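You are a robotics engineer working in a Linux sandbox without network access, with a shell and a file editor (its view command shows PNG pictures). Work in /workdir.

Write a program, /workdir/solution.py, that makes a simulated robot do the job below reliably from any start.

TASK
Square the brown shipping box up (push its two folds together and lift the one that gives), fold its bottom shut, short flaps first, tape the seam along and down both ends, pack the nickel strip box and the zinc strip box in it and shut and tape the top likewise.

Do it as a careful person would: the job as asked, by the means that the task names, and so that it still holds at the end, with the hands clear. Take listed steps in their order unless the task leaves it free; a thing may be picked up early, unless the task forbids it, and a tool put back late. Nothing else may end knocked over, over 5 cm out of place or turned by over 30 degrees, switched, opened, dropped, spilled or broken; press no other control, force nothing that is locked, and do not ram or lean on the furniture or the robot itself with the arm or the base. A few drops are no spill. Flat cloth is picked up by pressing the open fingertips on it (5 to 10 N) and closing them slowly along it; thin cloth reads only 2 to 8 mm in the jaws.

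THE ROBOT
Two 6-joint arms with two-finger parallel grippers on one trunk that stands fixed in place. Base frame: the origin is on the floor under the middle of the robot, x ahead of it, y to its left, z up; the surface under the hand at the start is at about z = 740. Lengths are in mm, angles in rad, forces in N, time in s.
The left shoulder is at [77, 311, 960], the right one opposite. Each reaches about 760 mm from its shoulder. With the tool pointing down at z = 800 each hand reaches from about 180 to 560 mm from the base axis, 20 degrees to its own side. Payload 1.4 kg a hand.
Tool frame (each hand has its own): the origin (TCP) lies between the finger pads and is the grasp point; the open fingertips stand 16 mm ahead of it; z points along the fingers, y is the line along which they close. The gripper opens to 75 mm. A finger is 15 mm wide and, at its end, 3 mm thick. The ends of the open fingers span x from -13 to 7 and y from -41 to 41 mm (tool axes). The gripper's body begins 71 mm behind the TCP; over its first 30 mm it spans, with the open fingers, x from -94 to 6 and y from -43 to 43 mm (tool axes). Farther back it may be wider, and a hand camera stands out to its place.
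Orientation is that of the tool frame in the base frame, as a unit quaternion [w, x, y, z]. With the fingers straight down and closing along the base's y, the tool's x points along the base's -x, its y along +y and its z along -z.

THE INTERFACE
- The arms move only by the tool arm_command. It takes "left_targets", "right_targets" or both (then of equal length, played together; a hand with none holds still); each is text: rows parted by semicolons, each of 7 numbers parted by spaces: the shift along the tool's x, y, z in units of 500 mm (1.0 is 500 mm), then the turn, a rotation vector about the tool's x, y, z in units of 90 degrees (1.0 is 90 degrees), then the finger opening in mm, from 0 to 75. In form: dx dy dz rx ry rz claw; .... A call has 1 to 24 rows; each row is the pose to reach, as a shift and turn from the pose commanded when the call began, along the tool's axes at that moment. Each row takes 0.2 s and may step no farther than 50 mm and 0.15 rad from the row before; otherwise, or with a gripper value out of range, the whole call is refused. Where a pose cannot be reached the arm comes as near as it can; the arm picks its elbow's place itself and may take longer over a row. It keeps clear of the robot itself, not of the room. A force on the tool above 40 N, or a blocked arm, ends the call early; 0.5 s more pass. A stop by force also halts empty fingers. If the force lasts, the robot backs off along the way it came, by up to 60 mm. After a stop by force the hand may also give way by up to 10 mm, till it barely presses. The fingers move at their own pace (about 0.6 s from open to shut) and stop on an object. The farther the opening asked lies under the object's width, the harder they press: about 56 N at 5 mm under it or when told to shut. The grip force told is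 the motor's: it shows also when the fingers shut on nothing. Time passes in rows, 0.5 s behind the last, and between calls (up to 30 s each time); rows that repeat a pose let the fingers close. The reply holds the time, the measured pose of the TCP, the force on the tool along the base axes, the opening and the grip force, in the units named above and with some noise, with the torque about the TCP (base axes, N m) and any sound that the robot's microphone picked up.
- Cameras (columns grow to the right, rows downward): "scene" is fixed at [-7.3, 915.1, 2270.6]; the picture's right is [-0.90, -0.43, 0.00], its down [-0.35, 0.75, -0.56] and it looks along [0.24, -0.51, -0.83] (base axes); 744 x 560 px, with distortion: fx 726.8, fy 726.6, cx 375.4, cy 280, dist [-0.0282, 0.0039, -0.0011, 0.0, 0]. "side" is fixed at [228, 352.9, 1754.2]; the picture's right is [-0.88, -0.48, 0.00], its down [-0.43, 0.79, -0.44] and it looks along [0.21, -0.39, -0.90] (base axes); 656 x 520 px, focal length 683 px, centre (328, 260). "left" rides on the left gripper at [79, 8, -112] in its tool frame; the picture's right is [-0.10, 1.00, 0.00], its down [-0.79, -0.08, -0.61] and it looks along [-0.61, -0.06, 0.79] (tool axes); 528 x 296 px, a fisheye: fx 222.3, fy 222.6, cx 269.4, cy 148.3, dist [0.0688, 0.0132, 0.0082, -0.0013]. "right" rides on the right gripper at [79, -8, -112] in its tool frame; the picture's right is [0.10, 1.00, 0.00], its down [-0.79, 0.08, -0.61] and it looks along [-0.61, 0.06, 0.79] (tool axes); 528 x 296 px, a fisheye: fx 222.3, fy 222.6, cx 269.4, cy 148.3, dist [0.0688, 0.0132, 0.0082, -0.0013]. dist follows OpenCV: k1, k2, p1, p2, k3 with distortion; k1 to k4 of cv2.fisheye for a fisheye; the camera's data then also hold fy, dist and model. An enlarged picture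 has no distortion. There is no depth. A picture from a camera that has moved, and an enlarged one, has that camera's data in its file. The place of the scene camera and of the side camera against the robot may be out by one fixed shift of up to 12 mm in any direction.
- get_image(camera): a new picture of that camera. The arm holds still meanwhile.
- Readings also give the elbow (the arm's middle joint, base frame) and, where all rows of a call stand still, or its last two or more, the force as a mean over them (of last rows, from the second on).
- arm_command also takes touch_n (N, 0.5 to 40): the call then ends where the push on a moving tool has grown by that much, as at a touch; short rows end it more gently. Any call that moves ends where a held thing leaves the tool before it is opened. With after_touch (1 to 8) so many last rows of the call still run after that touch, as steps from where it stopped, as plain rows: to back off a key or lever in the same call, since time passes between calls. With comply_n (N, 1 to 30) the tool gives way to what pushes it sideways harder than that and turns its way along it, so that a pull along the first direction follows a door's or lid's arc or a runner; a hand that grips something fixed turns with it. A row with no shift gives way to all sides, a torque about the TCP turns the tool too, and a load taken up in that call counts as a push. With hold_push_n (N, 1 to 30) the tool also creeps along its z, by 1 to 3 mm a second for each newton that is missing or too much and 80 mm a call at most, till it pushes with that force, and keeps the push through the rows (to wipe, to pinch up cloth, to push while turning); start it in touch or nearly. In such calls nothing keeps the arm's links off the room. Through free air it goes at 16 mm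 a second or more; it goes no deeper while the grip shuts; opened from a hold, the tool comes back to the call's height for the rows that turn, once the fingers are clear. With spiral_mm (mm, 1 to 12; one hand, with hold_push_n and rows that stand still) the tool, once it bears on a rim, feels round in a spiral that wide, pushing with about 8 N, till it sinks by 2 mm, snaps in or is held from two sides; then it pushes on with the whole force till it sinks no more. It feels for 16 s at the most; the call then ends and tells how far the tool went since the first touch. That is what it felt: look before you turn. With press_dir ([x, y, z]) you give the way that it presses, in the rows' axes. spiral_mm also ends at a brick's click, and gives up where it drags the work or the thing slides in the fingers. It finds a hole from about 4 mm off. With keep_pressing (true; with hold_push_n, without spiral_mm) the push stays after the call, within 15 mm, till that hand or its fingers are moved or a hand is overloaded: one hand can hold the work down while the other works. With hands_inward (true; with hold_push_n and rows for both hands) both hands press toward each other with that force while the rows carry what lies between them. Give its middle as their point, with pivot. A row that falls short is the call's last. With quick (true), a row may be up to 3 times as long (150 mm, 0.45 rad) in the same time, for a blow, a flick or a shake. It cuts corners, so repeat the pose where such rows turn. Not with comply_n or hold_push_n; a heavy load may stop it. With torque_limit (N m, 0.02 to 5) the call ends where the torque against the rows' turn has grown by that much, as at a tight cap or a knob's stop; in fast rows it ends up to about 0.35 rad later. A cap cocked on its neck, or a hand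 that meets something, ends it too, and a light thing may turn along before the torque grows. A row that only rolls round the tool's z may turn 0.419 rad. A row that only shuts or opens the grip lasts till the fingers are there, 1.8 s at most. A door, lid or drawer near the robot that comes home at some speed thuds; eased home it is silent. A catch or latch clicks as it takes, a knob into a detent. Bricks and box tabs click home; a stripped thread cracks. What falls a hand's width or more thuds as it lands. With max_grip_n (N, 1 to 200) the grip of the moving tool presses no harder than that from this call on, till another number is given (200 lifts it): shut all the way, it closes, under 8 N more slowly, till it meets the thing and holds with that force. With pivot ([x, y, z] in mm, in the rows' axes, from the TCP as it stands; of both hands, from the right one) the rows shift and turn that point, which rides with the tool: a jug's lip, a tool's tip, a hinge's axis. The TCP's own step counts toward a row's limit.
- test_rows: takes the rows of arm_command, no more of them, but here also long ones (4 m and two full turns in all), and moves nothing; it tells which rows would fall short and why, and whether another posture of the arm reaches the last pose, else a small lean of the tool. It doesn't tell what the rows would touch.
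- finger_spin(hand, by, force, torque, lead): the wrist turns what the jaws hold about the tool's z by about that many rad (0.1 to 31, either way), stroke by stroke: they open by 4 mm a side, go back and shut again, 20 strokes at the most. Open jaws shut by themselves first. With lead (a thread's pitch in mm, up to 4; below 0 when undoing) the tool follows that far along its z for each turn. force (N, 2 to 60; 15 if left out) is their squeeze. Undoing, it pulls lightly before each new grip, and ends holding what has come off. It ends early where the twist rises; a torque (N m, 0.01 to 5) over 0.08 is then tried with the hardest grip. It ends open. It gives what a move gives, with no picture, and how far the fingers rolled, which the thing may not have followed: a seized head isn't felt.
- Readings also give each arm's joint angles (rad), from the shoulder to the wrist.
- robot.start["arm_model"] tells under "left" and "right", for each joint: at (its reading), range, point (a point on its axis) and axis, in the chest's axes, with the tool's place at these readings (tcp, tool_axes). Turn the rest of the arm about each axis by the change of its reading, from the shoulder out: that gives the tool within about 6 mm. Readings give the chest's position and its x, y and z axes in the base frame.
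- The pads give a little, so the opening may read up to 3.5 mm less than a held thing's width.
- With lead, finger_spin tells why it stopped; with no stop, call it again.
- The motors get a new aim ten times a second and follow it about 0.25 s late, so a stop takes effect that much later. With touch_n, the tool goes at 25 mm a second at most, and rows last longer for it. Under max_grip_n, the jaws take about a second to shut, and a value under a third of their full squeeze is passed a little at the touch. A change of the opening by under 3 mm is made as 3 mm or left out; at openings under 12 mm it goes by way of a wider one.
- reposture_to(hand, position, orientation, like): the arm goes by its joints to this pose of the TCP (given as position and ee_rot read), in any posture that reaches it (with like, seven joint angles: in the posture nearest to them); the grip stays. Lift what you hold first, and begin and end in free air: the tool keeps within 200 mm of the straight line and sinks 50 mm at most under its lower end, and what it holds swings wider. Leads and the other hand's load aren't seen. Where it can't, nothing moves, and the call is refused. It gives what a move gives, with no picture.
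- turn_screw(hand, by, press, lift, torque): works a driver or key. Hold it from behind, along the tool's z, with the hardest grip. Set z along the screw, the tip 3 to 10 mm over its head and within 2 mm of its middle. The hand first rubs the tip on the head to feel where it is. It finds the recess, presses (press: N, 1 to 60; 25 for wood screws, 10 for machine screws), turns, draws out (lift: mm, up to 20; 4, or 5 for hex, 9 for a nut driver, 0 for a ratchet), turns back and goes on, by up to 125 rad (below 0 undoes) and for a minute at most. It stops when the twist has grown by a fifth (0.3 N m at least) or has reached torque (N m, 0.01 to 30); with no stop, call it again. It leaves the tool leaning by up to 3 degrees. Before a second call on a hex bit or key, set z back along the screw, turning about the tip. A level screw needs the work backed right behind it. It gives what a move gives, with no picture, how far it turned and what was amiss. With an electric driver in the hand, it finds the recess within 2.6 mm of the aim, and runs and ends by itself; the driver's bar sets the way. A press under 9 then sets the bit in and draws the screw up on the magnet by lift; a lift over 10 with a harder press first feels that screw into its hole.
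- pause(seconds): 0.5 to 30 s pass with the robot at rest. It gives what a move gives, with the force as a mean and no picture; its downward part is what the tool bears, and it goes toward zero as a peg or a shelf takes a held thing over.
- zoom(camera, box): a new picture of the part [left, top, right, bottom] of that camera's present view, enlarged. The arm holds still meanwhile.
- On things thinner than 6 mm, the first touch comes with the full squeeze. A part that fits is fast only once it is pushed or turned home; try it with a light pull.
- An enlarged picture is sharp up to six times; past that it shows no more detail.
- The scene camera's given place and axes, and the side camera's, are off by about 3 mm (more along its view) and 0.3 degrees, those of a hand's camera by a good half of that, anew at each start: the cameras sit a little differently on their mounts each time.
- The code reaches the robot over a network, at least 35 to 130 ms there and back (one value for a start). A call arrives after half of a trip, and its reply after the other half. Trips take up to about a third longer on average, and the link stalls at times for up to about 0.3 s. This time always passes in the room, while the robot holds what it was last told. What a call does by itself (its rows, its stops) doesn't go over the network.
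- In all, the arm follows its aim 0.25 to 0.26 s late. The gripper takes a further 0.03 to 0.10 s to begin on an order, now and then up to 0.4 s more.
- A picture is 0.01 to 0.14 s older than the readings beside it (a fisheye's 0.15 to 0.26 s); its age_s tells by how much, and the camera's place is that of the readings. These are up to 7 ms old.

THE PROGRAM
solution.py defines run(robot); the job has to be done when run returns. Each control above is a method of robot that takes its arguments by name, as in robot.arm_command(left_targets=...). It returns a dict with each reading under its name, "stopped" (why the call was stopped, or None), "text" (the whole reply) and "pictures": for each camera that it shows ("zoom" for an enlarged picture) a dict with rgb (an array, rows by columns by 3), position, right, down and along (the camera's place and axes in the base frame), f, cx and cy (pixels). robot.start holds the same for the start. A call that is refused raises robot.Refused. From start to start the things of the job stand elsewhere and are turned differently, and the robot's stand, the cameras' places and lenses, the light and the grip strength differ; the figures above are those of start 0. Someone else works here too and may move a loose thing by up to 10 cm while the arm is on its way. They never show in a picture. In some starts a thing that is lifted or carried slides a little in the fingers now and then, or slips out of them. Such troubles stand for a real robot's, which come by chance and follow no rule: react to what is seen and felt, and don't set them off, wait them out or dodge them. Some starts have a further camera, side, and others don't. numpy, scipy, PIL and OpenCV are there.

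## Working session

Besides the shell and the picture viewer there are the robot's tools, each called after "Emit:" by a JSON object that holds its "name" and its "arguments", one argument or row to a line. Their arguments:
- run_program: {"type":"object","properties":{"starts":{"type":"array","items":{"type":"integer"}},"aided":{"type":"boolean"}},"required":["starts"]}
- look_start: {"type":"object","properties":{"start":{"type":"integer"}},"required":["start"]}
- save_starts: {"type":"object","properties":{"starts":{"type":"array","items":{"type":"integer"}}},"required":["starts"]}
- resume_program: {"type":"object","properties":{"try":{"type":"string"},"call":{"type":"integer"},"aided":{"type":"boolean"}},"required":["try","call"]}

Start 0 reads:
t: 0.0
left_position: [262.9, 457.0, 989.9]
left_ee_rot: [-0.01, -0.008, 1.0, 0.001]
left_force: [0.4, -0.2, 0.0]
left_torque: [-0.02, -0.02, 0.0]
left_finger_gap: 74.9
left_grasp_force: 0.1
left_joint angles: [-0.562, 0.093, 0.0, 1.693, 1.372, 1.581, -0.546]
left_elbow: [98.0, 323.9, 1222.9]
right_position: [312.6, -122.4, 951.5]
right_ee_rot: [0.011, -0.007, 1.0, -0.001]
right_force: [0.1, -0.1, -0.6]
right_torque: [-0.02, 0.0, -0.01]
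right_finger_gap: 74.9
right_grasp_force: 0.0
right_joint angles: [0.546, 0.271, 0.0, 1.627, 1.227, 1.581, 0.532]
right_elbow: [137.0, -252.9, 1214.0]
chest position: [-0.1, -0.1, 960.0]
chest axes: [[1.0, 0.0004, 0.0], [-0.0004, 1.0, 0.0], [0.0, 0.0, 1.0]]
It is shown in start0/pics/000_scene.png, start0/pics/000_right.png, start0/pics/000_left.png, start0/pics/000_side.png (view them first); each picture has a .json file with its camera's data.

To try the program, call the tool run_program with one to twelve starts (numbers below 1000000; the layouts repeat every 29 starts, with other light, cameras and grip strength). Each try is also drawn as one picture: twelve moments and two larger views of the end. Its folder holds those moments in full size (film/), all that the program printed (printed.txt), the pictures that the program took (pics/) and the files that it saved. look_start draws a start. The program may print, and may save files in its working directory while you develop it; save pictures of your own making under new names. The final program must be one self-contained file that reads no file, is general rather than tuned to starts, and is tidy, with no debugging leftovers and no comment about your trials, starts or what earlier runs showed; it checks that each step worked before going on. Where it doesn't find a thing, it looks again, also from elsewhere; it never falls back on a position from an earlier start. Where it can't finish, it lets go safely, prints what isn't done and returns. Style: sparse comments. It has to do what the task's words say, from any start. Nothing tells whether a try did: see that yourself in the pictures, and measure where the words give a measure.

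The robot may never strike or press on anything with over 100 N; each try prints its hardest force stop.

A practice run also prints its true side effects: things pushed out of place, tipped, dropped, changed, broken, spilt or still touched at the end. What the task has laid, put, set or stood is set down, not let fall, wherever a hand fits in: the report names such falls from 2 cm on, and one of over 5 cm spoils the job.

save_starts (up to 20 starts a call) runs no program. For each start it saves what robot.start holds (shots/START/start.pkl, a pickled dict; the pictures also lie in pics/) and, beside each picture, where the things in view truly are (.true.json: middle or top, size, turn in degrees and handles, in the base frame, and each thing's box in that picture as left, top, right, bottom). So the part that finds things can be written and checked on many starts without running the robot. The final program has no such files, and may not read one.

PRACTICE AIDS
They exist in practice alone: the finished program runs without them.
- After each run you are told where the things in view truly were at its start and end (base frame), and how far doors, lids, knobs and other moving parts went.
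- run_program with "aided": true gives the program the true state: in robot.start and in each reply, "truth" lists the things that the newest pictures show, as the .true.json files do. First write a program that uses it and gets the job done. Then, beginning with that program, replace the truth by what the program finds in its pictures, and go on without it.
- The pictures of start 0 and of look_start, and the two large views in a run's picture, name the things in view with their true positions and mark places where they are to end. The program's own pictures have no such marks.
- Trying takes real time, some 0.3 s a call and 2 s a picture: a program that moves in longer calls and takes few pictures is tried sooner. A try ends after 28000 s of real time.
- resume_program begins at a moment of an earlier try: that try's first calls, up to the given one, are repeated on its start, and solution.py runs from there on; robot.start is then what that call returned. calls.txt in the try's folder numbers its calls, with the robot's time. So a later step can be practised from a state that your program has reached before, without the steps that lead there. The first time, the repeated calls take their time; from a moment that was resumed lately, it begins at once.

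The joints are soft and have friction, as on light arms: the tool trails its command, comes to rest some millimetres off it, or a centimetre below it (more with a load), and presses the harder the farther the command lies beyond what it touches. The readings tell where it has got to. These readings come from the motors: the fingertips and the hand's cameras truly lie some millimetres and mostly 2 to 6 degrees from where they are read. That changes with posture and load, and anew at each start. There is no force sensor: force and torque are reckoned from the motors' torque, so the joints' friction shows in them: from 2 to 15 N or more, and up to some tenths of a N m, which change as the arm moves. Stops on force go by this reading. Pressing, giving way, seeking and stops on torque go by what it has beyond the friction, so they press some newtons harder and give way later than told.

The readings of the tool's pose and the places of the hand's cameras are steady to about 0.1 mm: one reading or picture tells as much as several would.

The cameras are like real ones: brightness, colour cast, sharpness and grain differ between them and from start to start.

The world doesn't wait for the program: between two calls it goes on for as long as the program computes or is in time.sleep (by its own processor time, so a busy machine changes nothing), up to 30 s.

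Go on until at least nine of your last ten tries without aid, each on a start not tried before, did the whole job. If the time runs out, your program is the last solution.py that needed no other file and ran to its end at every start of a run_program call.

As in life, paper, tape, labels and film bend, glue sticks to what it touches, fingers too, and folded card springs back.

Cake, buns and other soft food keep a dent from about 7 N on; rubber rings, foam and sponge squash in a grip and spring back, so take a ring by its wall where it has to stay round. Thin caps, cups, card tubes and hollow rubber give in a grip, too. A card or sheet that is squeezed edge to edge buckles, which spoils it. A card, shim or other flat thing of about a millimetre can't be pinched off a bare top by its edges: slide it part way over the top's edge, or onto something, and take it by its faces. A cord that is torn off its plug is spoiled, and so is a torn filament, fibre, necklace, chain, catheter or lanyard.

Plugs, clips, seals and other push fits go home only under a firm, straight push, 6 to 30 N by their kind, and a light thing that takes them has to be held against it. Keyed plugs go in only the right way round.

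```bash
cd /workdir; ls -laR . | head -60; nproc; free -g; python3 -c "import numpy, scipy, cv2, PIL; print(numpy.__version__, scipy.__version__, cv2.__version__, PIL.__version__)"; python3 --version; pip list 2>/dev/null
```

```text
.:
total 16
drwxr-xr-x  4 agent agent 4096 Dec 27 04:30 .
drwxr-xr-x 22 root  root  4096 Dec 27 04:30 ..
drwxr-xr-x  2 agent agent 4096 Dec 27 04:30 pics
drwxr-xr-x  3 agent agent 4096 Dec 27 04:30 start0

./pics:
total 8
drwxr-xr-x 2 agent agent 4096 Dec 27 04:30 .
drwxr-xr-x 4 agent agent 4096 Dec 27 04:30 ..

./start0:
total 12
drwxr-xr-x 3 agent agent 4096 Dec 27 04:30 .
drwxr-xr-x 4 agent agent 4096 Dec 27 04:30 ..
drwxr-xr-x 2 agent agent 4096 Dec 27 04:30 pics

./start0/pics:
total 1496
drwxr-xr-x 2 agent agent   4096 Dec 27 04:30 .
drwxr-xr-x 3 agent agent   4096 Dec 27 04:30 ..
-rw-r--r-- 1 agent agent    274 Jan  1  1970 000_left.json
-rw-r--r-- 1 agent agent 253592 Jan  1  1970 000_left.png
-rw-r--r-- 1 agent agent    272 Jan  1  1970 000_right.json
-rw-r--r-- 1 agent agent 239713 Jan  1  1970 000_right.png
-rw-r--r-- 1 agent agent    269 Jan  1  1970 000_scene.json
-rw-r--r-- 1 agent agent 549202 Jan  1  1970 000_scene.png
-rw-r--r-- 1 agent agent    192 Jan  1  1970 000_side.json
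-rw-r--r-- 1 agent agent 457897 Jan  1  1970 000_side.png
2
               total        used        free      shared  buff/cache   available
Mem:               3           0           3           0           0           3
Swap:              0           0           0
2.3.5 1.16.1 4.12.0 12.3.0
Python 3.13.15
```

View /workdir/start0/pics/000_scene.png

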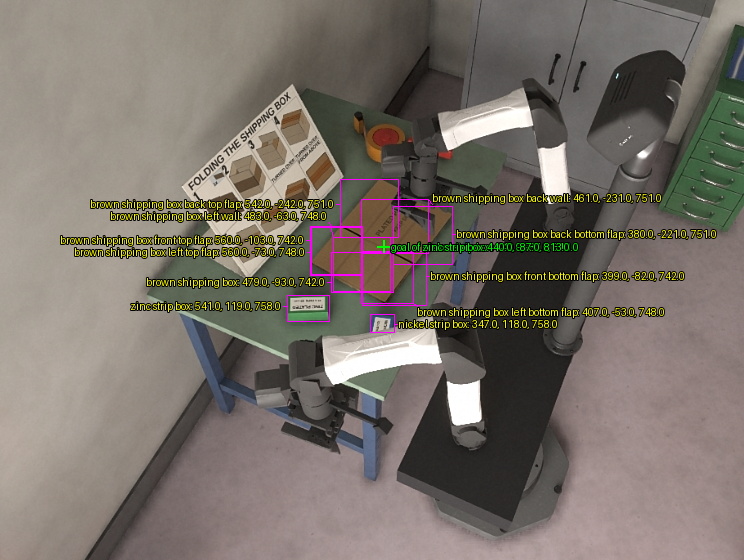

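View /workdir/start0/pics/000_side.png

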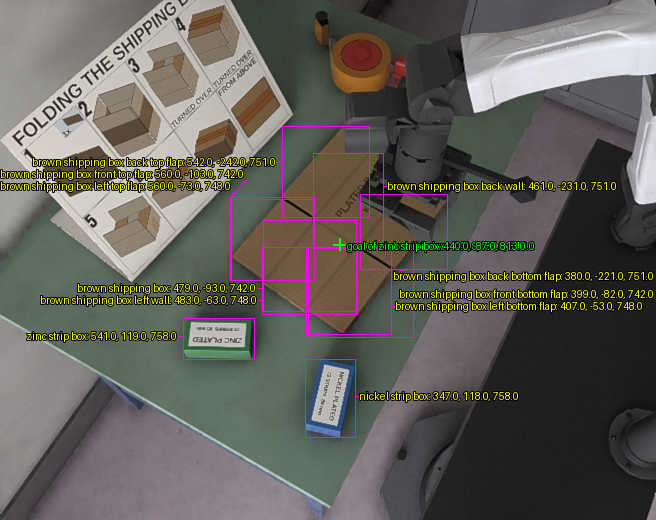

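View /workdir/start0/pics/000_left.png

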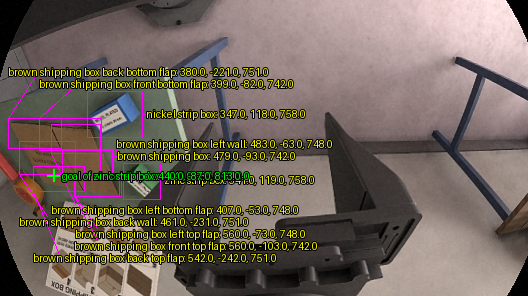

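View /workdir/start0/pics/000_right.png

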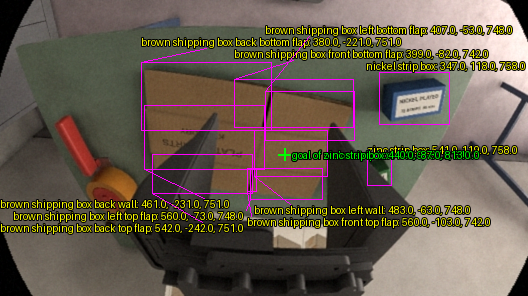

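Emit:
{"name": "save_starts", "arguments": {
  "starts": [0,1,2,3,4,5,6,7,8,9,10,11,12,13,14,15,16,17,18,19]
}}

```text
shots/0: start.pkl, pics/000_scene.true.json, pics/000_right.true.json, pics/000_left.true.json, pics/000_side.true.json
shots/1: start.pkl, pics/000_scene.true.json, pics/000_right.true.json, pics/000_left.true.json, pics/000_side.true.json
shots/2: start.pkl, pics/000_scene.true.json, pics/000_right.true.json, pics/000_left.true.json, pics/000_side.true.json
shots/3: start.pkl, pics/000_scene.true.json, pics/000_right.true.json, pics/000_left.true.json, pics/000_side.true.json
shots/4: start.pkl, pics/000_scene.true.json, pics/000_right.true.json, pics/000_left.true.json, pics/000_side.true.json
shots/5: start.pkl, pics/000_scene.true.json, pics/000_right.true.json, pics/000_left.true.json, pics/000_side.true.json
shots/6: start.pkl, pics/000_scene.true.json, pics/000_right.true.json, pics/000_left.true.json, pics/000_side.true.json
shots/7: start.pkl, pics/000_scene.true.json, pics/000_right.true.json, pics/000_left.true.json, pics/000_side.true.json
shots/8: start.pkl, pics/000_scene.true.json, pics/000_right.true.json, pics/000_left.true.json, pics/000_side.true.json
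shots/9: start.pkl, pics/000_scene.true.json, pics/000_right.true.json, pics/000_left.true.json, pics/000_side.true.json
shots/10: start.pkl, pics/000_scene.true.json, pics/000_right.true.json, pics/000_left.true.json, pics/000_side.true.json
shots/11: start.pkl, pics/000_scene.true.json, pics/000_right.true.json, pics/000_left.true.json, pics/000_side.true.json
shots/12: start.pkl, pics/000_scene.true.json, pics/000_right.true.json, pics/000_left.true.json, pics/000_side.true.json
shots/13: start.pkl, pics/000_scene.true.json, pics/000_right.true.json, pics/000_left.true.json, pics/000_side.true.json
shots/14: start.pkl, pics/000_scene.true.json, pics/000_right.true.json, pics/000_left.true.json, pics/000_side.true.json
shots/15: start.pkl, pics/000_scene.true.json, pics/000_right.true.json, pics/000_left.true.json, pics/000_side.true.json
shots/16: start.pkl, pics/000_scene.true.json, pics/000_right.true.json, pics/000_left.true.json, pics/000_side.true.json
shots/17: start.pkl, pics/000_scene.true.json, pics/000_right.true.json, pics/000_left.true.json, pics/000_side.true.json
shots/18: start.pkl, pics/000_scene.true.json, pics/000_right.true.json, pics/000_left.true.json, pics/000_side.true.json
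shots/19: start.pkl, pics/000_scene.true.json, pics/000_right.true.json, pics/000_left.true.json, pics/000_side.true.json
```

```bash
cd /workdir; cat start0/pics/*.json; ls -R shots | head -40
```

```text
{"position": [185.6, 463.3, 1104.3], "right": [0.0816, 0.9967, -0.0013], "down": [0.7999, -0.0647, 0.5965], "along": [0.5945, -0.0497, -0.8026], "f": 222.3, "cx": 269.4, "cy": 148.3, "fy": 222.6, "dist": [0.0688, 0.0132, 0.0082, -0.0013], "model": "fisheye", "age_s": 0.179}{"position": [230.9, -132.1, 1062.8], "right": [-0.1113, 0.9938, -0.004], "down": [0.7739, 0.0891, 0.6269], "along": [0.6234, 0.0667, -0.779], "f": 222.3, "cx": 269.4, "cy": 148.3, "fy": 222.6, "dist": [0.0688, 0.0132, 0.0082, -0.0013], "model": "fisheye", "age_s": 0.185}{"position": [-7.3, 915.1, 2270.6], "right": [-0.903, -0.4296, 0.0], "down": [-0.355, 0.7462, -0.5631], "along": [0.2419, -0.5085, -0.8264], "f": 726.8, "cx": 375.4, "cy": 280.0, "fy": 726.6, "dist": [-0.0282, 0.0039, -0.0011, 0.0, 0], "model": "radial", "age_s": 0.03}{"position": [228.0, 352.9, 1754.2], "right": [-0.8781, -0.4786, 0.0], "down": [-0.43, 0.789, -0.4388], "along": [0.21, -0.3853, -0.8986], "f": 682.6, "cx": 328.0, "cy": 260.0, "age_s": 0.023}shots:
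0
1
10
11
12
13
14
15
16
17
18
19
2
3
4
5
6
7
8
9

shots/0:
pics
start.pkl

shots/0/pics:
000_left.json
000_left.png
000_left.true.json
000_right.json
000_right.png
000_right.true.json
000_scene.json
000_scene.png
000_scene.true.json
000_side.json
000_side.png
000_side.true.json
```

```bash
cd /workdir; cat shots/0/pics/000_scene.true.json; echo; cat shots/0/pics/000_side.true.json; echo; python3 -c "
import pickle,pprint
s=pickle.load(open('shots/0/start.pkl','rb'))
for k,v in s.items():
    if k=='pictures':
        for c,p in v.items(): print(c,{a:(b.shape if a=='rgb' else b) for a,b in p.items()})
    else: print(k); pprint.pprint(v)
"
```

```text
{"time_s": 0.0, "things": [{"name": "brown shipping box", "centre": [479.0, -93.0, 742.0], "size": [200.0, 91.0, 4.0], "yaw": -98.0, "tilt": 0, "foot_top_z": [740.0, 743.0], "box": [331, 252, 393, 292]}, {"name": "nickel strip box", "centre": [347.0, 118.0, 758.0], "size": [100.0, 52.0, 36.0], "yaw": 106.0, "tilt": 0, "foot_top_z": [740.0, 776.0], "box": [370, 314, 394, 332]}, {"name": "brown shipping box inside", "top": [440.0, -87.0, 813.0], "size": [188.0, 128.0], "yaw": -98.0}, {"name": "zinc strip box", "centre": [541.0, 119.0, 758.0], "size": [100.0, 52.0, 36.0], "yaw": 28.0, "tilt": 0, "foot_top_z": [740.0, 776.0], "box": [287, 295, 329, 321]}, {"name": "brown shipping box front bottom flap", "centre": [399.0, -82.0, 742.0], "handles": [[376.0, -46.0, 742.0]], "moves": "turns", "axis": [0.13, 0.99, 0.0], "pivot": [434.0, -87.0, 742.0], "now": 0.0, "shut_open": [90.0, 0.0], "box": [362, 251, 426, 305]}, {"name": "brown shipping box back bottom flap", "centre": [380.0, -221.0, 751.0], "handles": [[349.0, -249.0, 751.0]], "moves": "turns", "axis": [-0.13, -0.99, 0.0], "pivot": [416.0, -225.0, 751.0], "now": 0.0, "shut_open":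 [90.0, 0.0], "box": [393, 206, 452, 264]}, {"name": "brown shipping box left bottom flap", "centre": [407.0, -53.0, 748.0], "handles": [[377.0, -71.0, 749.0]], "moves": "turns", "axis": [-0.13, -0.99, 0.03], "pivot": [442.0, -57.0, 748.0], "now": 0.0, "shut_open": [90.0, 0.0], "box": [361, 252, 413, 303]}, {"name": "brown shipping box back wall", "centre": [461.0, -231.0, 751.0], "moves": "turns", "axis": [-0.99, 0.13, 0.0], "pivot": [448.0, -330.0, 749.0], "now": 178.0, "shut_open": [90.0, 0.0], "box": [361, 199, 428, 253]}, {"name": "brown shipping box left wall", "centre": [483.0, -63.0, 748.0], "moves": "turns", "axis": [-0.99, 0.13, 0.0], "pivot": [474.0, -132.0, 749.0], "now": 2.0, "shut_open": [90.0, 0.0], "box": [333, 237, 390, 291]}, {"name": "brown shipping box left top flap", "centre": [560.0, -73.0, 748.0], "handles": [[587.0, -77.0, 748.0]], "moves": "turns", "axis": [0.13, 0.99, -0.03], "pivot": [525.0, -68.0, 748.0], "now": 0.0, "shut_open": [90.0, 0.0], "box": [311, 227, 362, 274]}, {"name": "brown shipping box front top flap", "centre": [560.0, -103.0, 742.0], "handles": [[587.0, -107.0, 742.0]], "moves": "turns", "axis": [-0.13, -0.99, 0.0], "pivot": [525.0, -99.0, 742.0], "now": 0.0, "shut_open": [90.0, 0.0], "box": [310, 226, 362, 275]}, {"name": "brown shipping box back top flap", "centre": [542.0, -242.0, 751.0], "handles": [[569.0, -246.0, 751.0]], "moves": "turns", "axis": [0.13, 0.99, 0.0], "pivot": [506.0, -237.0, 751.0], "now": 0.0, "shut_open": [90.0, 0.0], "box": [340, 179, 398, 237]}]}
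{"time_s": 0.0, "things": [{"name": "brown shipping box", "centre": [479.0, -93.0, 742.0], "size": [200.0, 91.0, 4.0], "yaw": -98.0, "tilt": 0, "foot_top_z": [740.0, 743.0], "box": [262, 247, 357, 314]}, {"name": "nickel strip box", "centre": [347.0, 118.0, 758.0], "size": [100.0, 52.0, 36.0], "yaw": 106.0, "tilt": 0, "foot_top_z": [740.0, 776.0], "box": [305, 359, 355, 437]}, {"name": "brown shipping box inside", "top": [440.0, -87.0, 813.0], "size": [188.0, 128.0], "yaw": -98.0}, {"name": "zinc strip box", "centre": [541.0, 119.0, 758.0], "size": [100.0, 52.0, 36.0], "yaw": 28.0, "tilt": 0, "foot_top_z": [740.0, 776.0], "box": [183, 318, 254, 359]}, {"name": "brown shipping box front bottom flap", "centre": [399.0, -82.0, 742.0], "handles": [[376.0, -46.0, 742.0]], "moves": "turns", "axis": [0.13, 0.99, 0.0], "pivot": [434.0, -87.0, 742.0], "now": 0.0, "shut_open": [90.0, 0.0], "box": [308, 247, 413, 337]}, {"name": "brown shipping box back bottom flap", "centre": [380.0, -221.0, 751.0], "handles": [[349.0, -249.0, 751.0]], "moves": "turns", "axis": [-0.13, -0.99, 0.0], "pivot": [416.0, -225.0, 751.0], "now": 0.0, "shut_open": [90.0, 0.0], "box": [360, 194, 447, 269]}, {"name": "brown shipping box left bottom flap", "centre": [407.0, -53.0, 748.0], "handles": [[377.0, -71.0, 749.0]], "moves": "turns", "axis": [-0.13, -0.99, 0.03], "pivot": [442.0, -57.0, 748.0], "now": 0.0, "shut_open": [90.0, 0.0], "box": [306, 247, 391, 334]}, {"name": "brown shipping box back wall", "centre": [461.0, -231.0, 751.0], "moves": "turns", "axis": [-0.99, 0.13, 0.0], "pivot": [448.0, -330.0, 749.0], "now": 178.0, "shut_open": [90.0, 0.0], "box": [313, 153, 383, 248]}, {"name": "brown shipping box left wall", "centre": [483.0, -63.0, 748.0], "moves": "turns", "axis": [-0.99, 0.13, 0.0], "pivot":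 [474.0, -132.0, 749.0], "now": 2.0, "shut_open": [90.0, 0.0], "box": [263, 220, 356, 311]}, {"name": "brown shipping box left top flap", "centre": [560.0, -73.0, 748.0], "handles": [[587.0, -77.0, 748.0]], "moves": "turns", "axis": [0.13, 0.99, -0.03], "pivot": [525.0, -68.0, 748.0], "now": 0.0, "shut_open": [90.0, 0.0], "box": [231, 199, 314, 280]}, {"name": "brown shipping box front top flap", "centre": [560.0, -103.0, 742.0], "handles": [[587.0, -107.0, 742.0]], "moves": "turns", "axis": [-0.13, -0.99, 0.0], "pivot": [525.0, -99.0, 742.0], "now": 0.0, "shut_open": [90.0, 0.0], "box": [230, 197, 314, 280]}, {"name": "brown shipping box back top flap", "centre": [542.0, -242.0, 751.0], "handles": [[569.0, -246.0, 751.0]], "moves": "turns", "axis": [0.13, 0.99, 0.0], "pivot": [506.0, -237.0, 751.0], "now": 0.0, "shut_open": [90.0, 0.0], "box": [282, 126, 369, 217]}]}
stopped
None
text
('t: 0.0\n'
 'left_position: [262.9, 457.0, 989.9]\n'
 'left_ee_rot: [-0.01, -0.008, 1.0, 0.001]\n'
 'left_force: [0.4, -0.2, 0.0]\n'
 'left_torque: [-0.02, -0.02, 0.0]\n'
 'left_finger_gap: 74.9\n'
 'left_grasp_force: 0.1\n'
 'left_joint angles: [-0.562, 0.093, 0.0, 1.693, 1.372, 1.581, -0.546]\n'
 'left_elbow: [98.0, 323.9, 1222.9]\n'
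 'right_position: [312.6, -122.4, 951.5]\n'
 'right_ee_rot: [0.011, -0.007, 1.0, -0.001]\n'
 'right_force: [0.1, -0.1, -0.6]\n'
 'right_torque: [-0.02, 0.0, -0.01]\n'
 'right_finger_gap: 74.9\n'
 'right_grasp_force: 0.0\n'
 'right_joint angles: [0.546, 0.271, 0.0, 1.627, 1.227, 1.581, 0.532]\n'
 'right_elbow: [137.0, -252.9, 1214.0]\n'
 'chest position: [-0.1, -0.1, 960.0]\n'
 'chest axes: [[1.0, 0.0004, 0.0], [-0.0004, 1.0, 0.0], [0.0, 0.0, 1.0]]')
t
0.0
left_position
[262.9, 457.0, 989.9]
left_ee_rot
[-0.01, -0.008, 1.0, 0.001]
left_force
[0.4, -0.2, 0.0]
left_torque
[-0.02, -0.02, 0.0]
left_finger_gap
74.9
left_grasp_force
0.1
left_joint angles
[-0.562, 0.093, 0.0, 1.693, 1.372, 1.581, -0.546]
left_elbow
[98.0, 323.9, 1222.9]
right_position
[312.6, -122.4, 951.5]
right_ee_rot
[0.011, -0.007, 1.0, -0.001]
right_force
[0.1, -0.1, -0.6]
right_torque
[-0.02, 0.0, -0.01]
right_finger_gap
74.9
right_grasp_force
0.0
right_joint angles
[0.546, 0.271, 0.0, 1.627, 1.227, 1.581, 0.532]
right_elbow
[137.0, -252.9, 1214.0]
chest position
[-0.1, -0.1, 960.0]
chest axes
[[1.0, 0.0004, 0.0], [-0.0004, 1.0, 0.0], [0.0, 0.0, 1.0]]
scene {'position': array([  -7.3,  915.1, 2270.6]), 'right': array([-0.903 , -0.4296,  0.    ]), 'down': array([-0.355 ,  0.7462, -0.5631]), 'along': array([ 0.2419, -0.5085, -0.8264]), 'f': 726.8, 'cx': 375.4, 'cy': 280.0, 'fy': 726.6, 'dist': array([-0.0282,  0.0039, -0.0011,  0.    ,  0.    ]), 'model': 'radial', 'age_s': 0.03, 'rgb': (560, 744, 3)}
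right {'position': array([ 230.9, -132.1, 1062.8]), 'right': array([-0.1113,  0.9938, -0.004 ]), 'down': array([0.7739, 0.0891, 0.6269]), 'along': array([ 0.6234,  0.0667, -0.779 ]), 'f': 222.3, 'cx': 269.4, 'cy': 148.3, 'fy': 222.6, 'dist': array([ 0.0688,  0.0132,  0.0082, -0.0013]), 'model': 'fisheye', 'age_s': 0.185, 'rgb': (296, 528, 3)}
left {'position': array([ 185.6,  463.3, 1104.3]), 'right': array([ 0.0816,  0.9967, -0.0013]), 'down': array([ 0.7999, -0.0647,  0.5965]), 'along': array([ 0.5945, -0.0497, -0.8026]), 'f': 222.3, 'cx': 269.4, 'cy': 148.3, 'fy': 222.6, 'dist': array([ 0.0688,  0.0132,  0.0082, -0.0013]), 'model': 'fisheye', 'age_s': 0.179, 'rgb': (296, 528, 3)}
side {'position': array([ 228. ,  352.9, 1754.2]), 'right': array([-0.8781, -0.4786,  0.    ]), 'down': array([-0.43  ,  0.789 , -0.4388]), 'along': array([ 0.21  , -0.3853, -0.8986]), 'f': 682.6, 'cx': 328.0, 'cy': 260.0, 'age_s': 0.023, 'rgb': (520, 656, 3)}
arm_model
{'left': {'at': [-0.562, 0.09285, 0.0, 1.69227, 1.37148, 1.58179, -0.54646],
          'axis': [[0.0, 0.0, -1.0],
                   [-0.5329, 0.8462, 0.0],
                   [0.0, 0.0, 0.0],
                   [-0.5329, 0.8462, 0.0],
                   [-0.5329, 0.8462, 0.0],
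                   [0.8461, 0.5328, -0.015],
                   [0.0185, -0.0013, 0.9998]],
          'point': [[60.0, 300.0, -40.9],
                    [76.9, 310.6, 0.0],
                    [76.9, 310.6, 0.0],
                    [97.6, 323.7, 262.9],
                    [311.0, 458.1, 269.4],
                    [343.5, 478.5, 194.8],
                    [309.4, 457.5, 160.1]],
          'range': [[-2.58309, 3.01942],
                    [-1.53589, 2.05949],
                    [0.0, 0.0],
                    [0.03491, 3.05433],
                    [-1.53589, 1.53589],
                    [0.03491, 3.10669],
                    [-2.05949, 2.05949]],
          'slides': [False, False, False, False, False, False, False],
          'tcp': [263.0, 457.0, 29.9],
          'tool_axes': [[-0.9997, -0.0154, 0.0185],
                        [-0.0154, 0.9999, 0.0016],
                        [-0.0185, 0.0013, -0.9998]]},
 'right': {'at': [0.54576, 0.27053, 0.0, 1.62682, 1.22732, 1.58197, 0.53215],
           'axis': [[0.0, 0.0, 1.0],
                    [-0.519, 0.8547, 0.0],
                    [0.0, 0.0, 0.0],
                    [-0.519, 0.8547, 0.0],
                    [-0.519, 0.8547, 0.0],
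                    [-0.8546, -0.519, -0.0169],
                    [0.0203, -0.0008, -0.9998]],
           'point': [[60.0, -300.0, -40.9],
                     [77.1, -289.6, 0.0],
                     [77.1, -289.6, 0.0],
                     [137.4, -253.0, 254.4],
                     [352.2, -122.5, 232.6],
                     [387.0, -101.4, 159.3],
                     [354.0, -121.9, 123.4]],
           'range': [[-2.58309, 3.01942],
                     [-1.53589, 2.05949],
                     [0.0, 0.0],
                     [0.03491, 3.05433],
                     [-1.53589, 1.53589],
                     [0.03491, 3.10669],
                     [-2.05949, 2.05949]],
           'slides': [False, False, False, False, False, False, False],
           'tcp': [312.6, -122.6, -8.5],
           'tool_axes': [[-0.9997, -0.0134, -0.0203],
                         [-0.0134, 0.9999, -0.0011],
                         [0.0203, -0.0008, -0.9998]]}}
```

Emit:
{"name": "save_starts", "arguments": {
  "starts": [20,21,22,23,24,25,26,27,28,29,30,31,32,33,34,35,36,37,38,39]
}}

```text
shots/20: start.pkl, pics/000_scene.true.json, pics/000_right.true.json, pics/000_left.true.json, pics/000_side.true.json
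shots/21: start.pkl, pics/000_scene.true.json, pics/000_right.true.json, pics/000_left.true.json, pics/000_side.true.json
shots/22: start.pkl, pics/000_scene.true.json, pics/000_right.true.json, pics/000_left.true.json, pics/000_side.true.json
shots/23: start.pkl, pics/000_scene.true.json, pics/000_right.true.json, pics/000_left.true.json, pics/000_side.true.json
shots/24: start.pkl, pics/000_scene.true.json, pics/000_right.true.json, pics/000_left.true.json, pics/000_side.true.json
shots/25: start.pkl, pics/000_scene.true.json, pics/000_right.true.json, pics/000_left.true.json, pics/000_side.true.json
shots/26: start.pkl, pics/000_scene.true.json, pics/000_right.true.json, pics/000_left.true.json, pics/000_side.true.json
shots/27: start.pkl, pics/000_scene.true.json, pics/000_right.true.json, pics/000_left.true.json, pics/000_side.true.json
shots/28: start.pkl, pics/000_scene.true.json, pics/000_right.true.json, pics/000_left.true.json, pics/000_side.true.json
shots/29: start.pkl, pics/000_scene.true.json, pics/000_right.true.json, pics/000_left.true.json, pics/000_side.true.json
shots/30: start.pkl, pics/000_scene.true.json, pics/000_right.true.json, pics/000_left.true.json, pics/000_side.true.json
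shots/31: start.pkl, pics/000_scene.true.json, pics/000_right.true.json, pics/000_left.true.json, pics/000_side.true.json
shots/32: start.pkl, pics/000_scene.true.json, pics/000_right.true.json, pics/000_left.true.json, pics/000_side.true.json
shots/33: start.pkl, pics/000_scene.true.json, pics/000_right.true.json, pics/000_left.true.json, pics/000_side.true.json
shots/34: start.pkl, pics/000_scene.true.json, pics/000_right.true.json, pics/000_left.true.json, pics/000_side.true.json
shots/35: start.pkl, pics/000_scene.true.json, pics/000_right.true.json, pics/000_left.true.json, pics/000_side.true.json
shots/36: start.pkl, pics/000_scene.true.json, pics/000_right.true.json, pics/000_left.true.json, pics/000_side.true.json
shots/37: start.pkl, pics/000_scene.true.json, pics/000_right.true.json, pics/000_left.true.json, pics/000_side.true.json
shots/38: start.pkl, pics/000_scene.true.json, pics/000_right.true.json, pics/000_left.true.json, pics/000_side.true.json
shots/39: start.pkl, pics/000_scene.true.json, pics/000_right.true.json, pics/000_left.true.json, pics/000_side.true.json
```

```bash
cd /workdir; mkdir -p tools view; cat > tools/mont.py <<'E'
import sys
from PIL import Image, ImageDraw
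def mont(files,out,cols=3,crop=None,scale=1.0,labels=None):
    ims=[]
    for i,f in enumerate(files):
        im=Image.open(f).convert('RGB') if isinstance(f,str) else f
        if crop: im=im.crop(crop)
        if scale!=1: im=im.resize((int(im.width*scale),int(im.height*scale)),Image.LANCZOS)
        d=ImageDraw.Draw(im); d.text((3,3),labels[i] if labels else (f[-34:] if isinstance(f,str) else str(i)),fill=(255,255,0))
        ims.append(im)
    w=max(i.width for i in ims);h=max(i.height for i in ims)
    rows=(len(ims)+cols-1)//cols
    M=Image.new('RGB',(w*cols,h*rows))
    for k,im in enumerate(ims): M.paste(im,((k%cols)*w,(k//cols)*h))
    M.save(out)
if __name__=='__main__':
    out=sys.argv[1];cols=int(sys.argv[2]);sc=float(sys.argv[3])
    mont(sys.argv[4:],out,cols,None,sc)
E
python3 - <<'E'
import json,os,glob
for s in range(40):
    th={}
    for f in glob.glob(f'shots/{s}/pics/*.true.json'):
        for t in json.load(open(f))['things']: th[t['name']]=t
    b=th['brown shipping box'];n=th.get('nickel strip box');z=th.get('zinc strip box');i=th.get('brown shipping box inside')
    print(s,os.path.exists(f'shots/{s}/pics/000_side.png'),b['centre'],b['size'],b['yaw'],i['top'],i['size'],'|',n['centre'],n['size'],n['yaw'],'|',z['centre'],z['yaw'],[k for k in th if not k.startswith('brown') and 'strip' not in k])
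E
python3 tools/mont.py view/a.png 3 0.85 shots/{0,1,2,3,4,5,6,7,8}/pics/000_scene.png
```

```text
0 True [479.0, -93.0, 742.0] [200.0, 91.0, 4.0] -98.0 [440.0, -87.0, 813.0] [188.0, 128.0] | [347.0, 118.0, 758.0] [100.0, 52.0, 36.0] 106.0 | [541.0, 119.0, 758.0] 28.0 []
1 True [293.0, -8.0, 742.0] [200.0, 91.0, 4.0] -67.0 [257.0, -24.0, 813.0] [188.0, 128.0] | [236.0, 174.0, 758.0] [100.0, 52.0, 36.0] -59.0 | [372.0, 180.0, 758.0] -52.0 ['red tape gun']
2 True [377.0, -64.0, 742.0] [200.0, 91.0, 4.0] -62.0 [342.0, -83.0, 813.0] [188.0, 128.0] | [370.0, 113.0, 758.0] [100.0, 52.0, 36.0] 147.0 | [560.0, 111.0, 758.0] 104.0 ['red tape gun', 'box leaflet']
3 True [379.0, -132.0, 742.0] [200.0, 91.0, 4.0] -3.0 [377.0, -171.0, 813.0] [188.0, 128.0] | [305.0, 58.0, 758.0] [100.0, 52.0, 36.0] -115.0 | [501.0, 96.0, 758.0] 38.0 ['box leaflet', 'red tape gun']
4 True [284.0, -54.0, 742.0] [200.0, 91.0, 4.0] -93.0 [245.0, -52.0, 813.0] [188.0, 128.0] | [266.0, 150.0, 758.0] [100.0, 52.0, 36.0] -128.0 | [485.0, 115.0, 758.0] 0.0 ['red tape gun']
5 True [412.0, -162.0, 742.0] [200.0, 91.0, 4.0] -74.0 [374.0, -173.0, 813.0] [188.0, 128.0] | [318.0, 72.0, 758.0] [100.0, 52.0, 36.0] 49.0 | [506.0, 42.0, 758.0] 75.0 ['box leaflet']
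6 True [519.0, -44.0, 742.0] [200.0, 91.0, 4.0] -117.0 [484.0, -26.0, 813.0] [188.0, 128.0] | [376.0, 110.0, 758.0] [100.0, 52.0, 36.0] -90.0 | [595.0, 261.0, 758.0] 125.0 ['red tape gun']
7 True [410.0, -128.0, 742.0] [200.0, 91.0, 4.0] -73.0 [372.0, -140.0, 813.0] [188.0, 128.0] | [425.0, 120.0, 758.0] [100.0, 52.0, 36.0] -4.0 | [568.0, 70.0, 758.0] -123.0 ['red tape gun']
8 True [300.0, -5.0, 742.0] [200.0, 91.0, 4.0] -90.0 [260.0, -5.0, 813.0] [188.0, 128.0] | [273.0, 173.0, 758.0] [100.0, 52.0, 36.0] 99.0 | [386.0, 233.0, 758.0] -80.0 ['box leaflet']
9 True [442.0, -98.0, 742.0] [200.0, 91.0, 4.0] -95.0 [403.0, -95.0, 813.0] [188.0, 128.0] | [337.0, 114.0, 758.0] [100.0, 52.0, 36.0] 86.0 | [448.0, 142.0, 758.0] 105.0 ['red tape gun']
10 True [452.0, -91.0, 742.0] [200.0, 91.0, 4.0] -106.0 [414.0, -80.0, 813.0] [188.0, 128.0] | [375.0, 137.0, 758.0] [100.0, 52.0, 36.0] -178.0 | [552.0, 120.0, 758.0] 119.0 ['red tape gun']
11 True [359.0, -221.0, 742.0] [200.0, 91.0, 4.0] -94.0 [320.0, -219.0, 813.0] [188.0, 128.0] | [367.0, 61.0, 758.0] [100.0, 52.0, 36.0] -10.0 | [499.0, -3.0, 758.0] 87.0 ['red tape gun']
12 True [350.0, -5.0, 742.0] [200.0, 91.0, 4.0] -90.0 [310.0, -5.0, 813.0] [188.0, 128.0] | [296.0, 288.0, 758.0] [100.0, 52.0, 36.0] -137.0 | [416.0, 156.0, 758.0] -145.0 ['red tape gun', 'box leaflet']
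13 True [400.0, -55.0, 742.0] [200.0, 91.0, 4.0] -90.0 [360.0, -55.0, 813.0] [188.0, 128.0] | [559.0, 193.0, 758.0] [100.0, 52.0, 36.0] -63.0 | [347.0, 111.0, 758.0] 79.0 ['red tape gun']
14 True [404.0, -153.0, 742.0] [200.0, 91.0, 4.0] -81.0 [365.0, -158.0, 813.0] [188.0, 128.0] | [315.0, 91.0, 758.0] [100.0, 52.0, 36.0] -105.0 | [475.0, 106.0, 758.0] 25.0 ['red tape gun']
15 True [403.0, -123.0, 742.0] [200.0, 91.0, 4.0] -104.0 [365.0, -114.0, 813.0] [188.0, 128.0] | [325.0, 116.0, 758.0] [100.0, 52.0, 36.0] -85.0 | [441.0, 130.0, 758.0] 43.0 ['box leaflet']
16 True [446.0, -260.0, 742.0] [200.0, 91.0, 4.0] -75.0 [408.0, -271.0, 813.0] [188.0, 128.0] | [320.0, -17.0, 758.0] [100.0, 52.0, 36.0] -84.0 | [466.0, 39.0, 758.0] 180.0 ['red tape gun', 'box leaflet']
17 True [360.0, -87.0, 742.0] [200.0, 91.0, 4.0] -57.0 [326.0, -108.0, 813.0] [188.0, 128.0] | [386.0, 150.0, 758.0] [100.0, 52.0, 36.0] -178.0 | [522.0, 220.0, 758.0] -171.0 []
18 True [363.0, -41.0, 742.0] [200.0, 91.0, 4.0] -74.0 [325.0, -52.0, 813.0] [188.0, 128.0] | [290.0, 216.0, 758.0] [100.0, 52.0, 36.0] 47.0 | [484.0, 154.0, 758.0] 33.0 ['red tape gun']
19 True [372.0, -94.0, 742.0] [200.0, 91.0, 4.0] -93.0 [332.0, -92.0, 813.0] [188.0, 128.0] | [236.0, 193.0, 758.0] [100.0, 52.0, 36.0] -93.0 | [343.0, 91.0, 758.0] 113.0 ['box leaflet', 'red tape gun']
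20 True [415.0, -125.0, 742.0] [200.0, 91.0, 4.0] -97.0 [376.0, -120.0, 813.0] [188.0, 128.0] | [385.0, 60.0, 758.0] [100.0, 52.0, 36.0] 132.0 | [522.0, 92.0, 758.0] 55.0 ['red tape gun']
21 True [369.0, 16.0, 742.0] [200.0, 91.0, 4.0] -93.0 [329.0, 18.0, 813.0] [188.0, 128.0] | [352.0, 198.0, 758.0] [100.0, 52.0, 36.0] -94.0 | [549.0, 197.0, 758.0] -50.0 ['red tape gun']
22 True [404.0, -117.0, 742.0] [200.0, 91.0, 4.0] -92.0 [364.0, -115.0, 813.0] [188.0, 128.0] | [383.0, 121.0, 758.0] [100.0, 52.0, 36.0] -70.0 | [523.0, 72.0, 758.0] 117.0 ['red tape gun']
23 True [277.0, -104.0, 742.0] [200.0, 91.0, 4.0] -80.0 [238.0, -111.0, 813.0] [188.0, 128.0] | [292.0, 145.0, 758.0] [100.0, 52.0, 36.0] -126.0 | [420.0, 80.0, 758.0] -166.0 ['box leaflet']
24 True [450.0, -155.0, 742.0] [200.0, 91.0, 4.0] -90.0 [410.0, -155.0, 813.0] [188.0, 128.0] | [372.0, 90.0, 758.0] [100.0, 52.0, 36.0] -105.0 | [591.0, 84.0, 758.0] -124.0 []
25 True [431.0, -79.0, 742.0] [200.0, 91.0, 4.0] -81.0 [391.0, -85.0, 813.0] [188.0, 128.0] | [421.0, 101.0, 758.0] [100.0, 52.0, 36.0] -37.0 | [554.0, 59.0, 758.0] -63.0 ['box leaflet']
26 True [350.0, -105.0, 742.0] [200.0, 91.0, 4.0] -90.0 [310.0, -105.0, 813.0] [188.0, 128.0] | [361.0, 136.0, 758.0] [100.0, 52.0, 36.0] 115.0 | [473.0, 180.0, 758.0] 133.0 ['red tape gun']
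27 True [354.0, -149.0, 742.0] [200.0, 91.0, 4.0] -67.0 [318.0, -164.0, 813.0] [188.0, 128.0] | [527.0, 87.0, 758.0] [100.0, 52.0, 36.0] -67.0 | [340.0, 127.0, 758.0] 61.0 ['red tape gun', 'box leaflet']
28 True [373.0, -148.0, 742.0] [200.0, 91.0, 4.0] -31.0 [352.0, -182.0, 813.0] [188.0, 128.0] | [282.0, 12.0, 758.0] [100.0, 52.0, 36.0] 85.0 | [525.0, 29.0, 758.0] -172.0 ['red tape gun', 'box leaflet']
29 True [479.0, -93.0, 742.0] [200.0, 91.0, 4.0] -98.0 [440.0, -87.0, 813.0] [188.0, 128.0] | [347.0, 118.0, 758.0] [100.0, 52.0, 36.0] 106.0 | [541.0, 119.0, 758.0] 28.0 ['red tape gun']
30 True [293.0, -8.0, 742.0] [200.0, 91.0, 4.0] -67.0 [257.0, -24.0, 813.0] [188.0, 128.0] | [236.0, 174.0, 758.0] [100.0, 52.0, 36.0] -59.0 | [372.0, 180.0, 758.0] -52.0 ['red tape gun']
31 True [377.0, -64.0, 742.0] [200.0, 91.0, 4.0] -62.0 [342.0, -83.0, 813.0] [188.0, 128.0] | [370.0, 113.0, 758.0] [100.0, 52.0, 36.0] 147.0 | [560.0, 112.0, 758.0] 104.0 ['red tape gun', 'box leaflet']
32 True [379.0, -132.0, 742.0] [200.0, 91.0, 4.0] -3.0 [377.0, -171.0, 813.0] [188.0, 128.0] | [305.0, 58.0, 758.0] [100.0, 52.0, 36.0] -115.0 | [501.0, 96.0, 758.0] 38.0 ['red tape gun', 'box leaflet']
33 True [284.0, -54.0, 742.0] [200.0, 91.0, 4.0] -93.0 [245.0, -52.0, 813.0] [188.0, 128.0] | [266.0, 149.0, 758.0] [100.0, 52.0, 36.0] -128.0 | [485.0, 115.0, 758.0] 0.0 ['box leaflet']
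34 True [412.0, -162.0, 742.0] [200.0, 91.0, 4.0] -74.0 [374.0, -173.0, 813.0] [188.0, 128.0] | [318.0, 72.0, 758.0] [100.0, 52.0, 36.0] 49.0 | [506.0, 42.0, 758.0] 75.0 ['box leaflet']
35 True [519.0, -44.0, 742.0] [200.0, 91.0, 4.0] -117.0 [484.0, -26.0, 813.0] [188.0, 128.0] | [376.0, 110.0, 758.0] [100.0, 52.0, 36.0] -90.0 | [595.0, 261.0, 758.0] 125.0 ['red tape gun']
36 True [410.0, -128.0, 742.0] [200.0, 91.0, 4.0] -73.0 [372.0, -140.0, 813.0] [188.0, 128.0] | [425.0, 120.0, 758.0] [100.0, 52.0, 36.0] -4.0 | [568.0, 70.0, 758.0] -123.0 ['red tape gun']
37 True [300.0, -5.0, 742.0] [200.0, 91.0, 4.0] -90.0 [260.0, -5.0, 813.0] [188.0, 128.0] | [273.0, 173.0, 758.0] [100.0, 52.0, 36.0] 99.0 | [386.0, 233.0, 758.0] -80.0 ['red tape gun']
38 True [442.0, -98.0, 742.0] [200.0, 91.0, 4.0] -95.0 [403.0, -95.0, 813.0] [188.0, 128.0] | [337.0, 114.0, 758.0] [100.0, 52.0, 36.0] 86.0 | [448.0, 142.0, 758.0] 105.0 ['red tape gun', 'box leaflet']
39 True [452.0, -91.0, 742.0] [200.0, 91.0, 4.0] -106.0 [414.0, -80.0, 813.0] [188.0, 128.0] | [375.0, 137.0, 758.0] [100.0, 52.0, 36.0] -178.0 | [552.0, 120.0, 758.0] 119.0 ['red tape gun']
```

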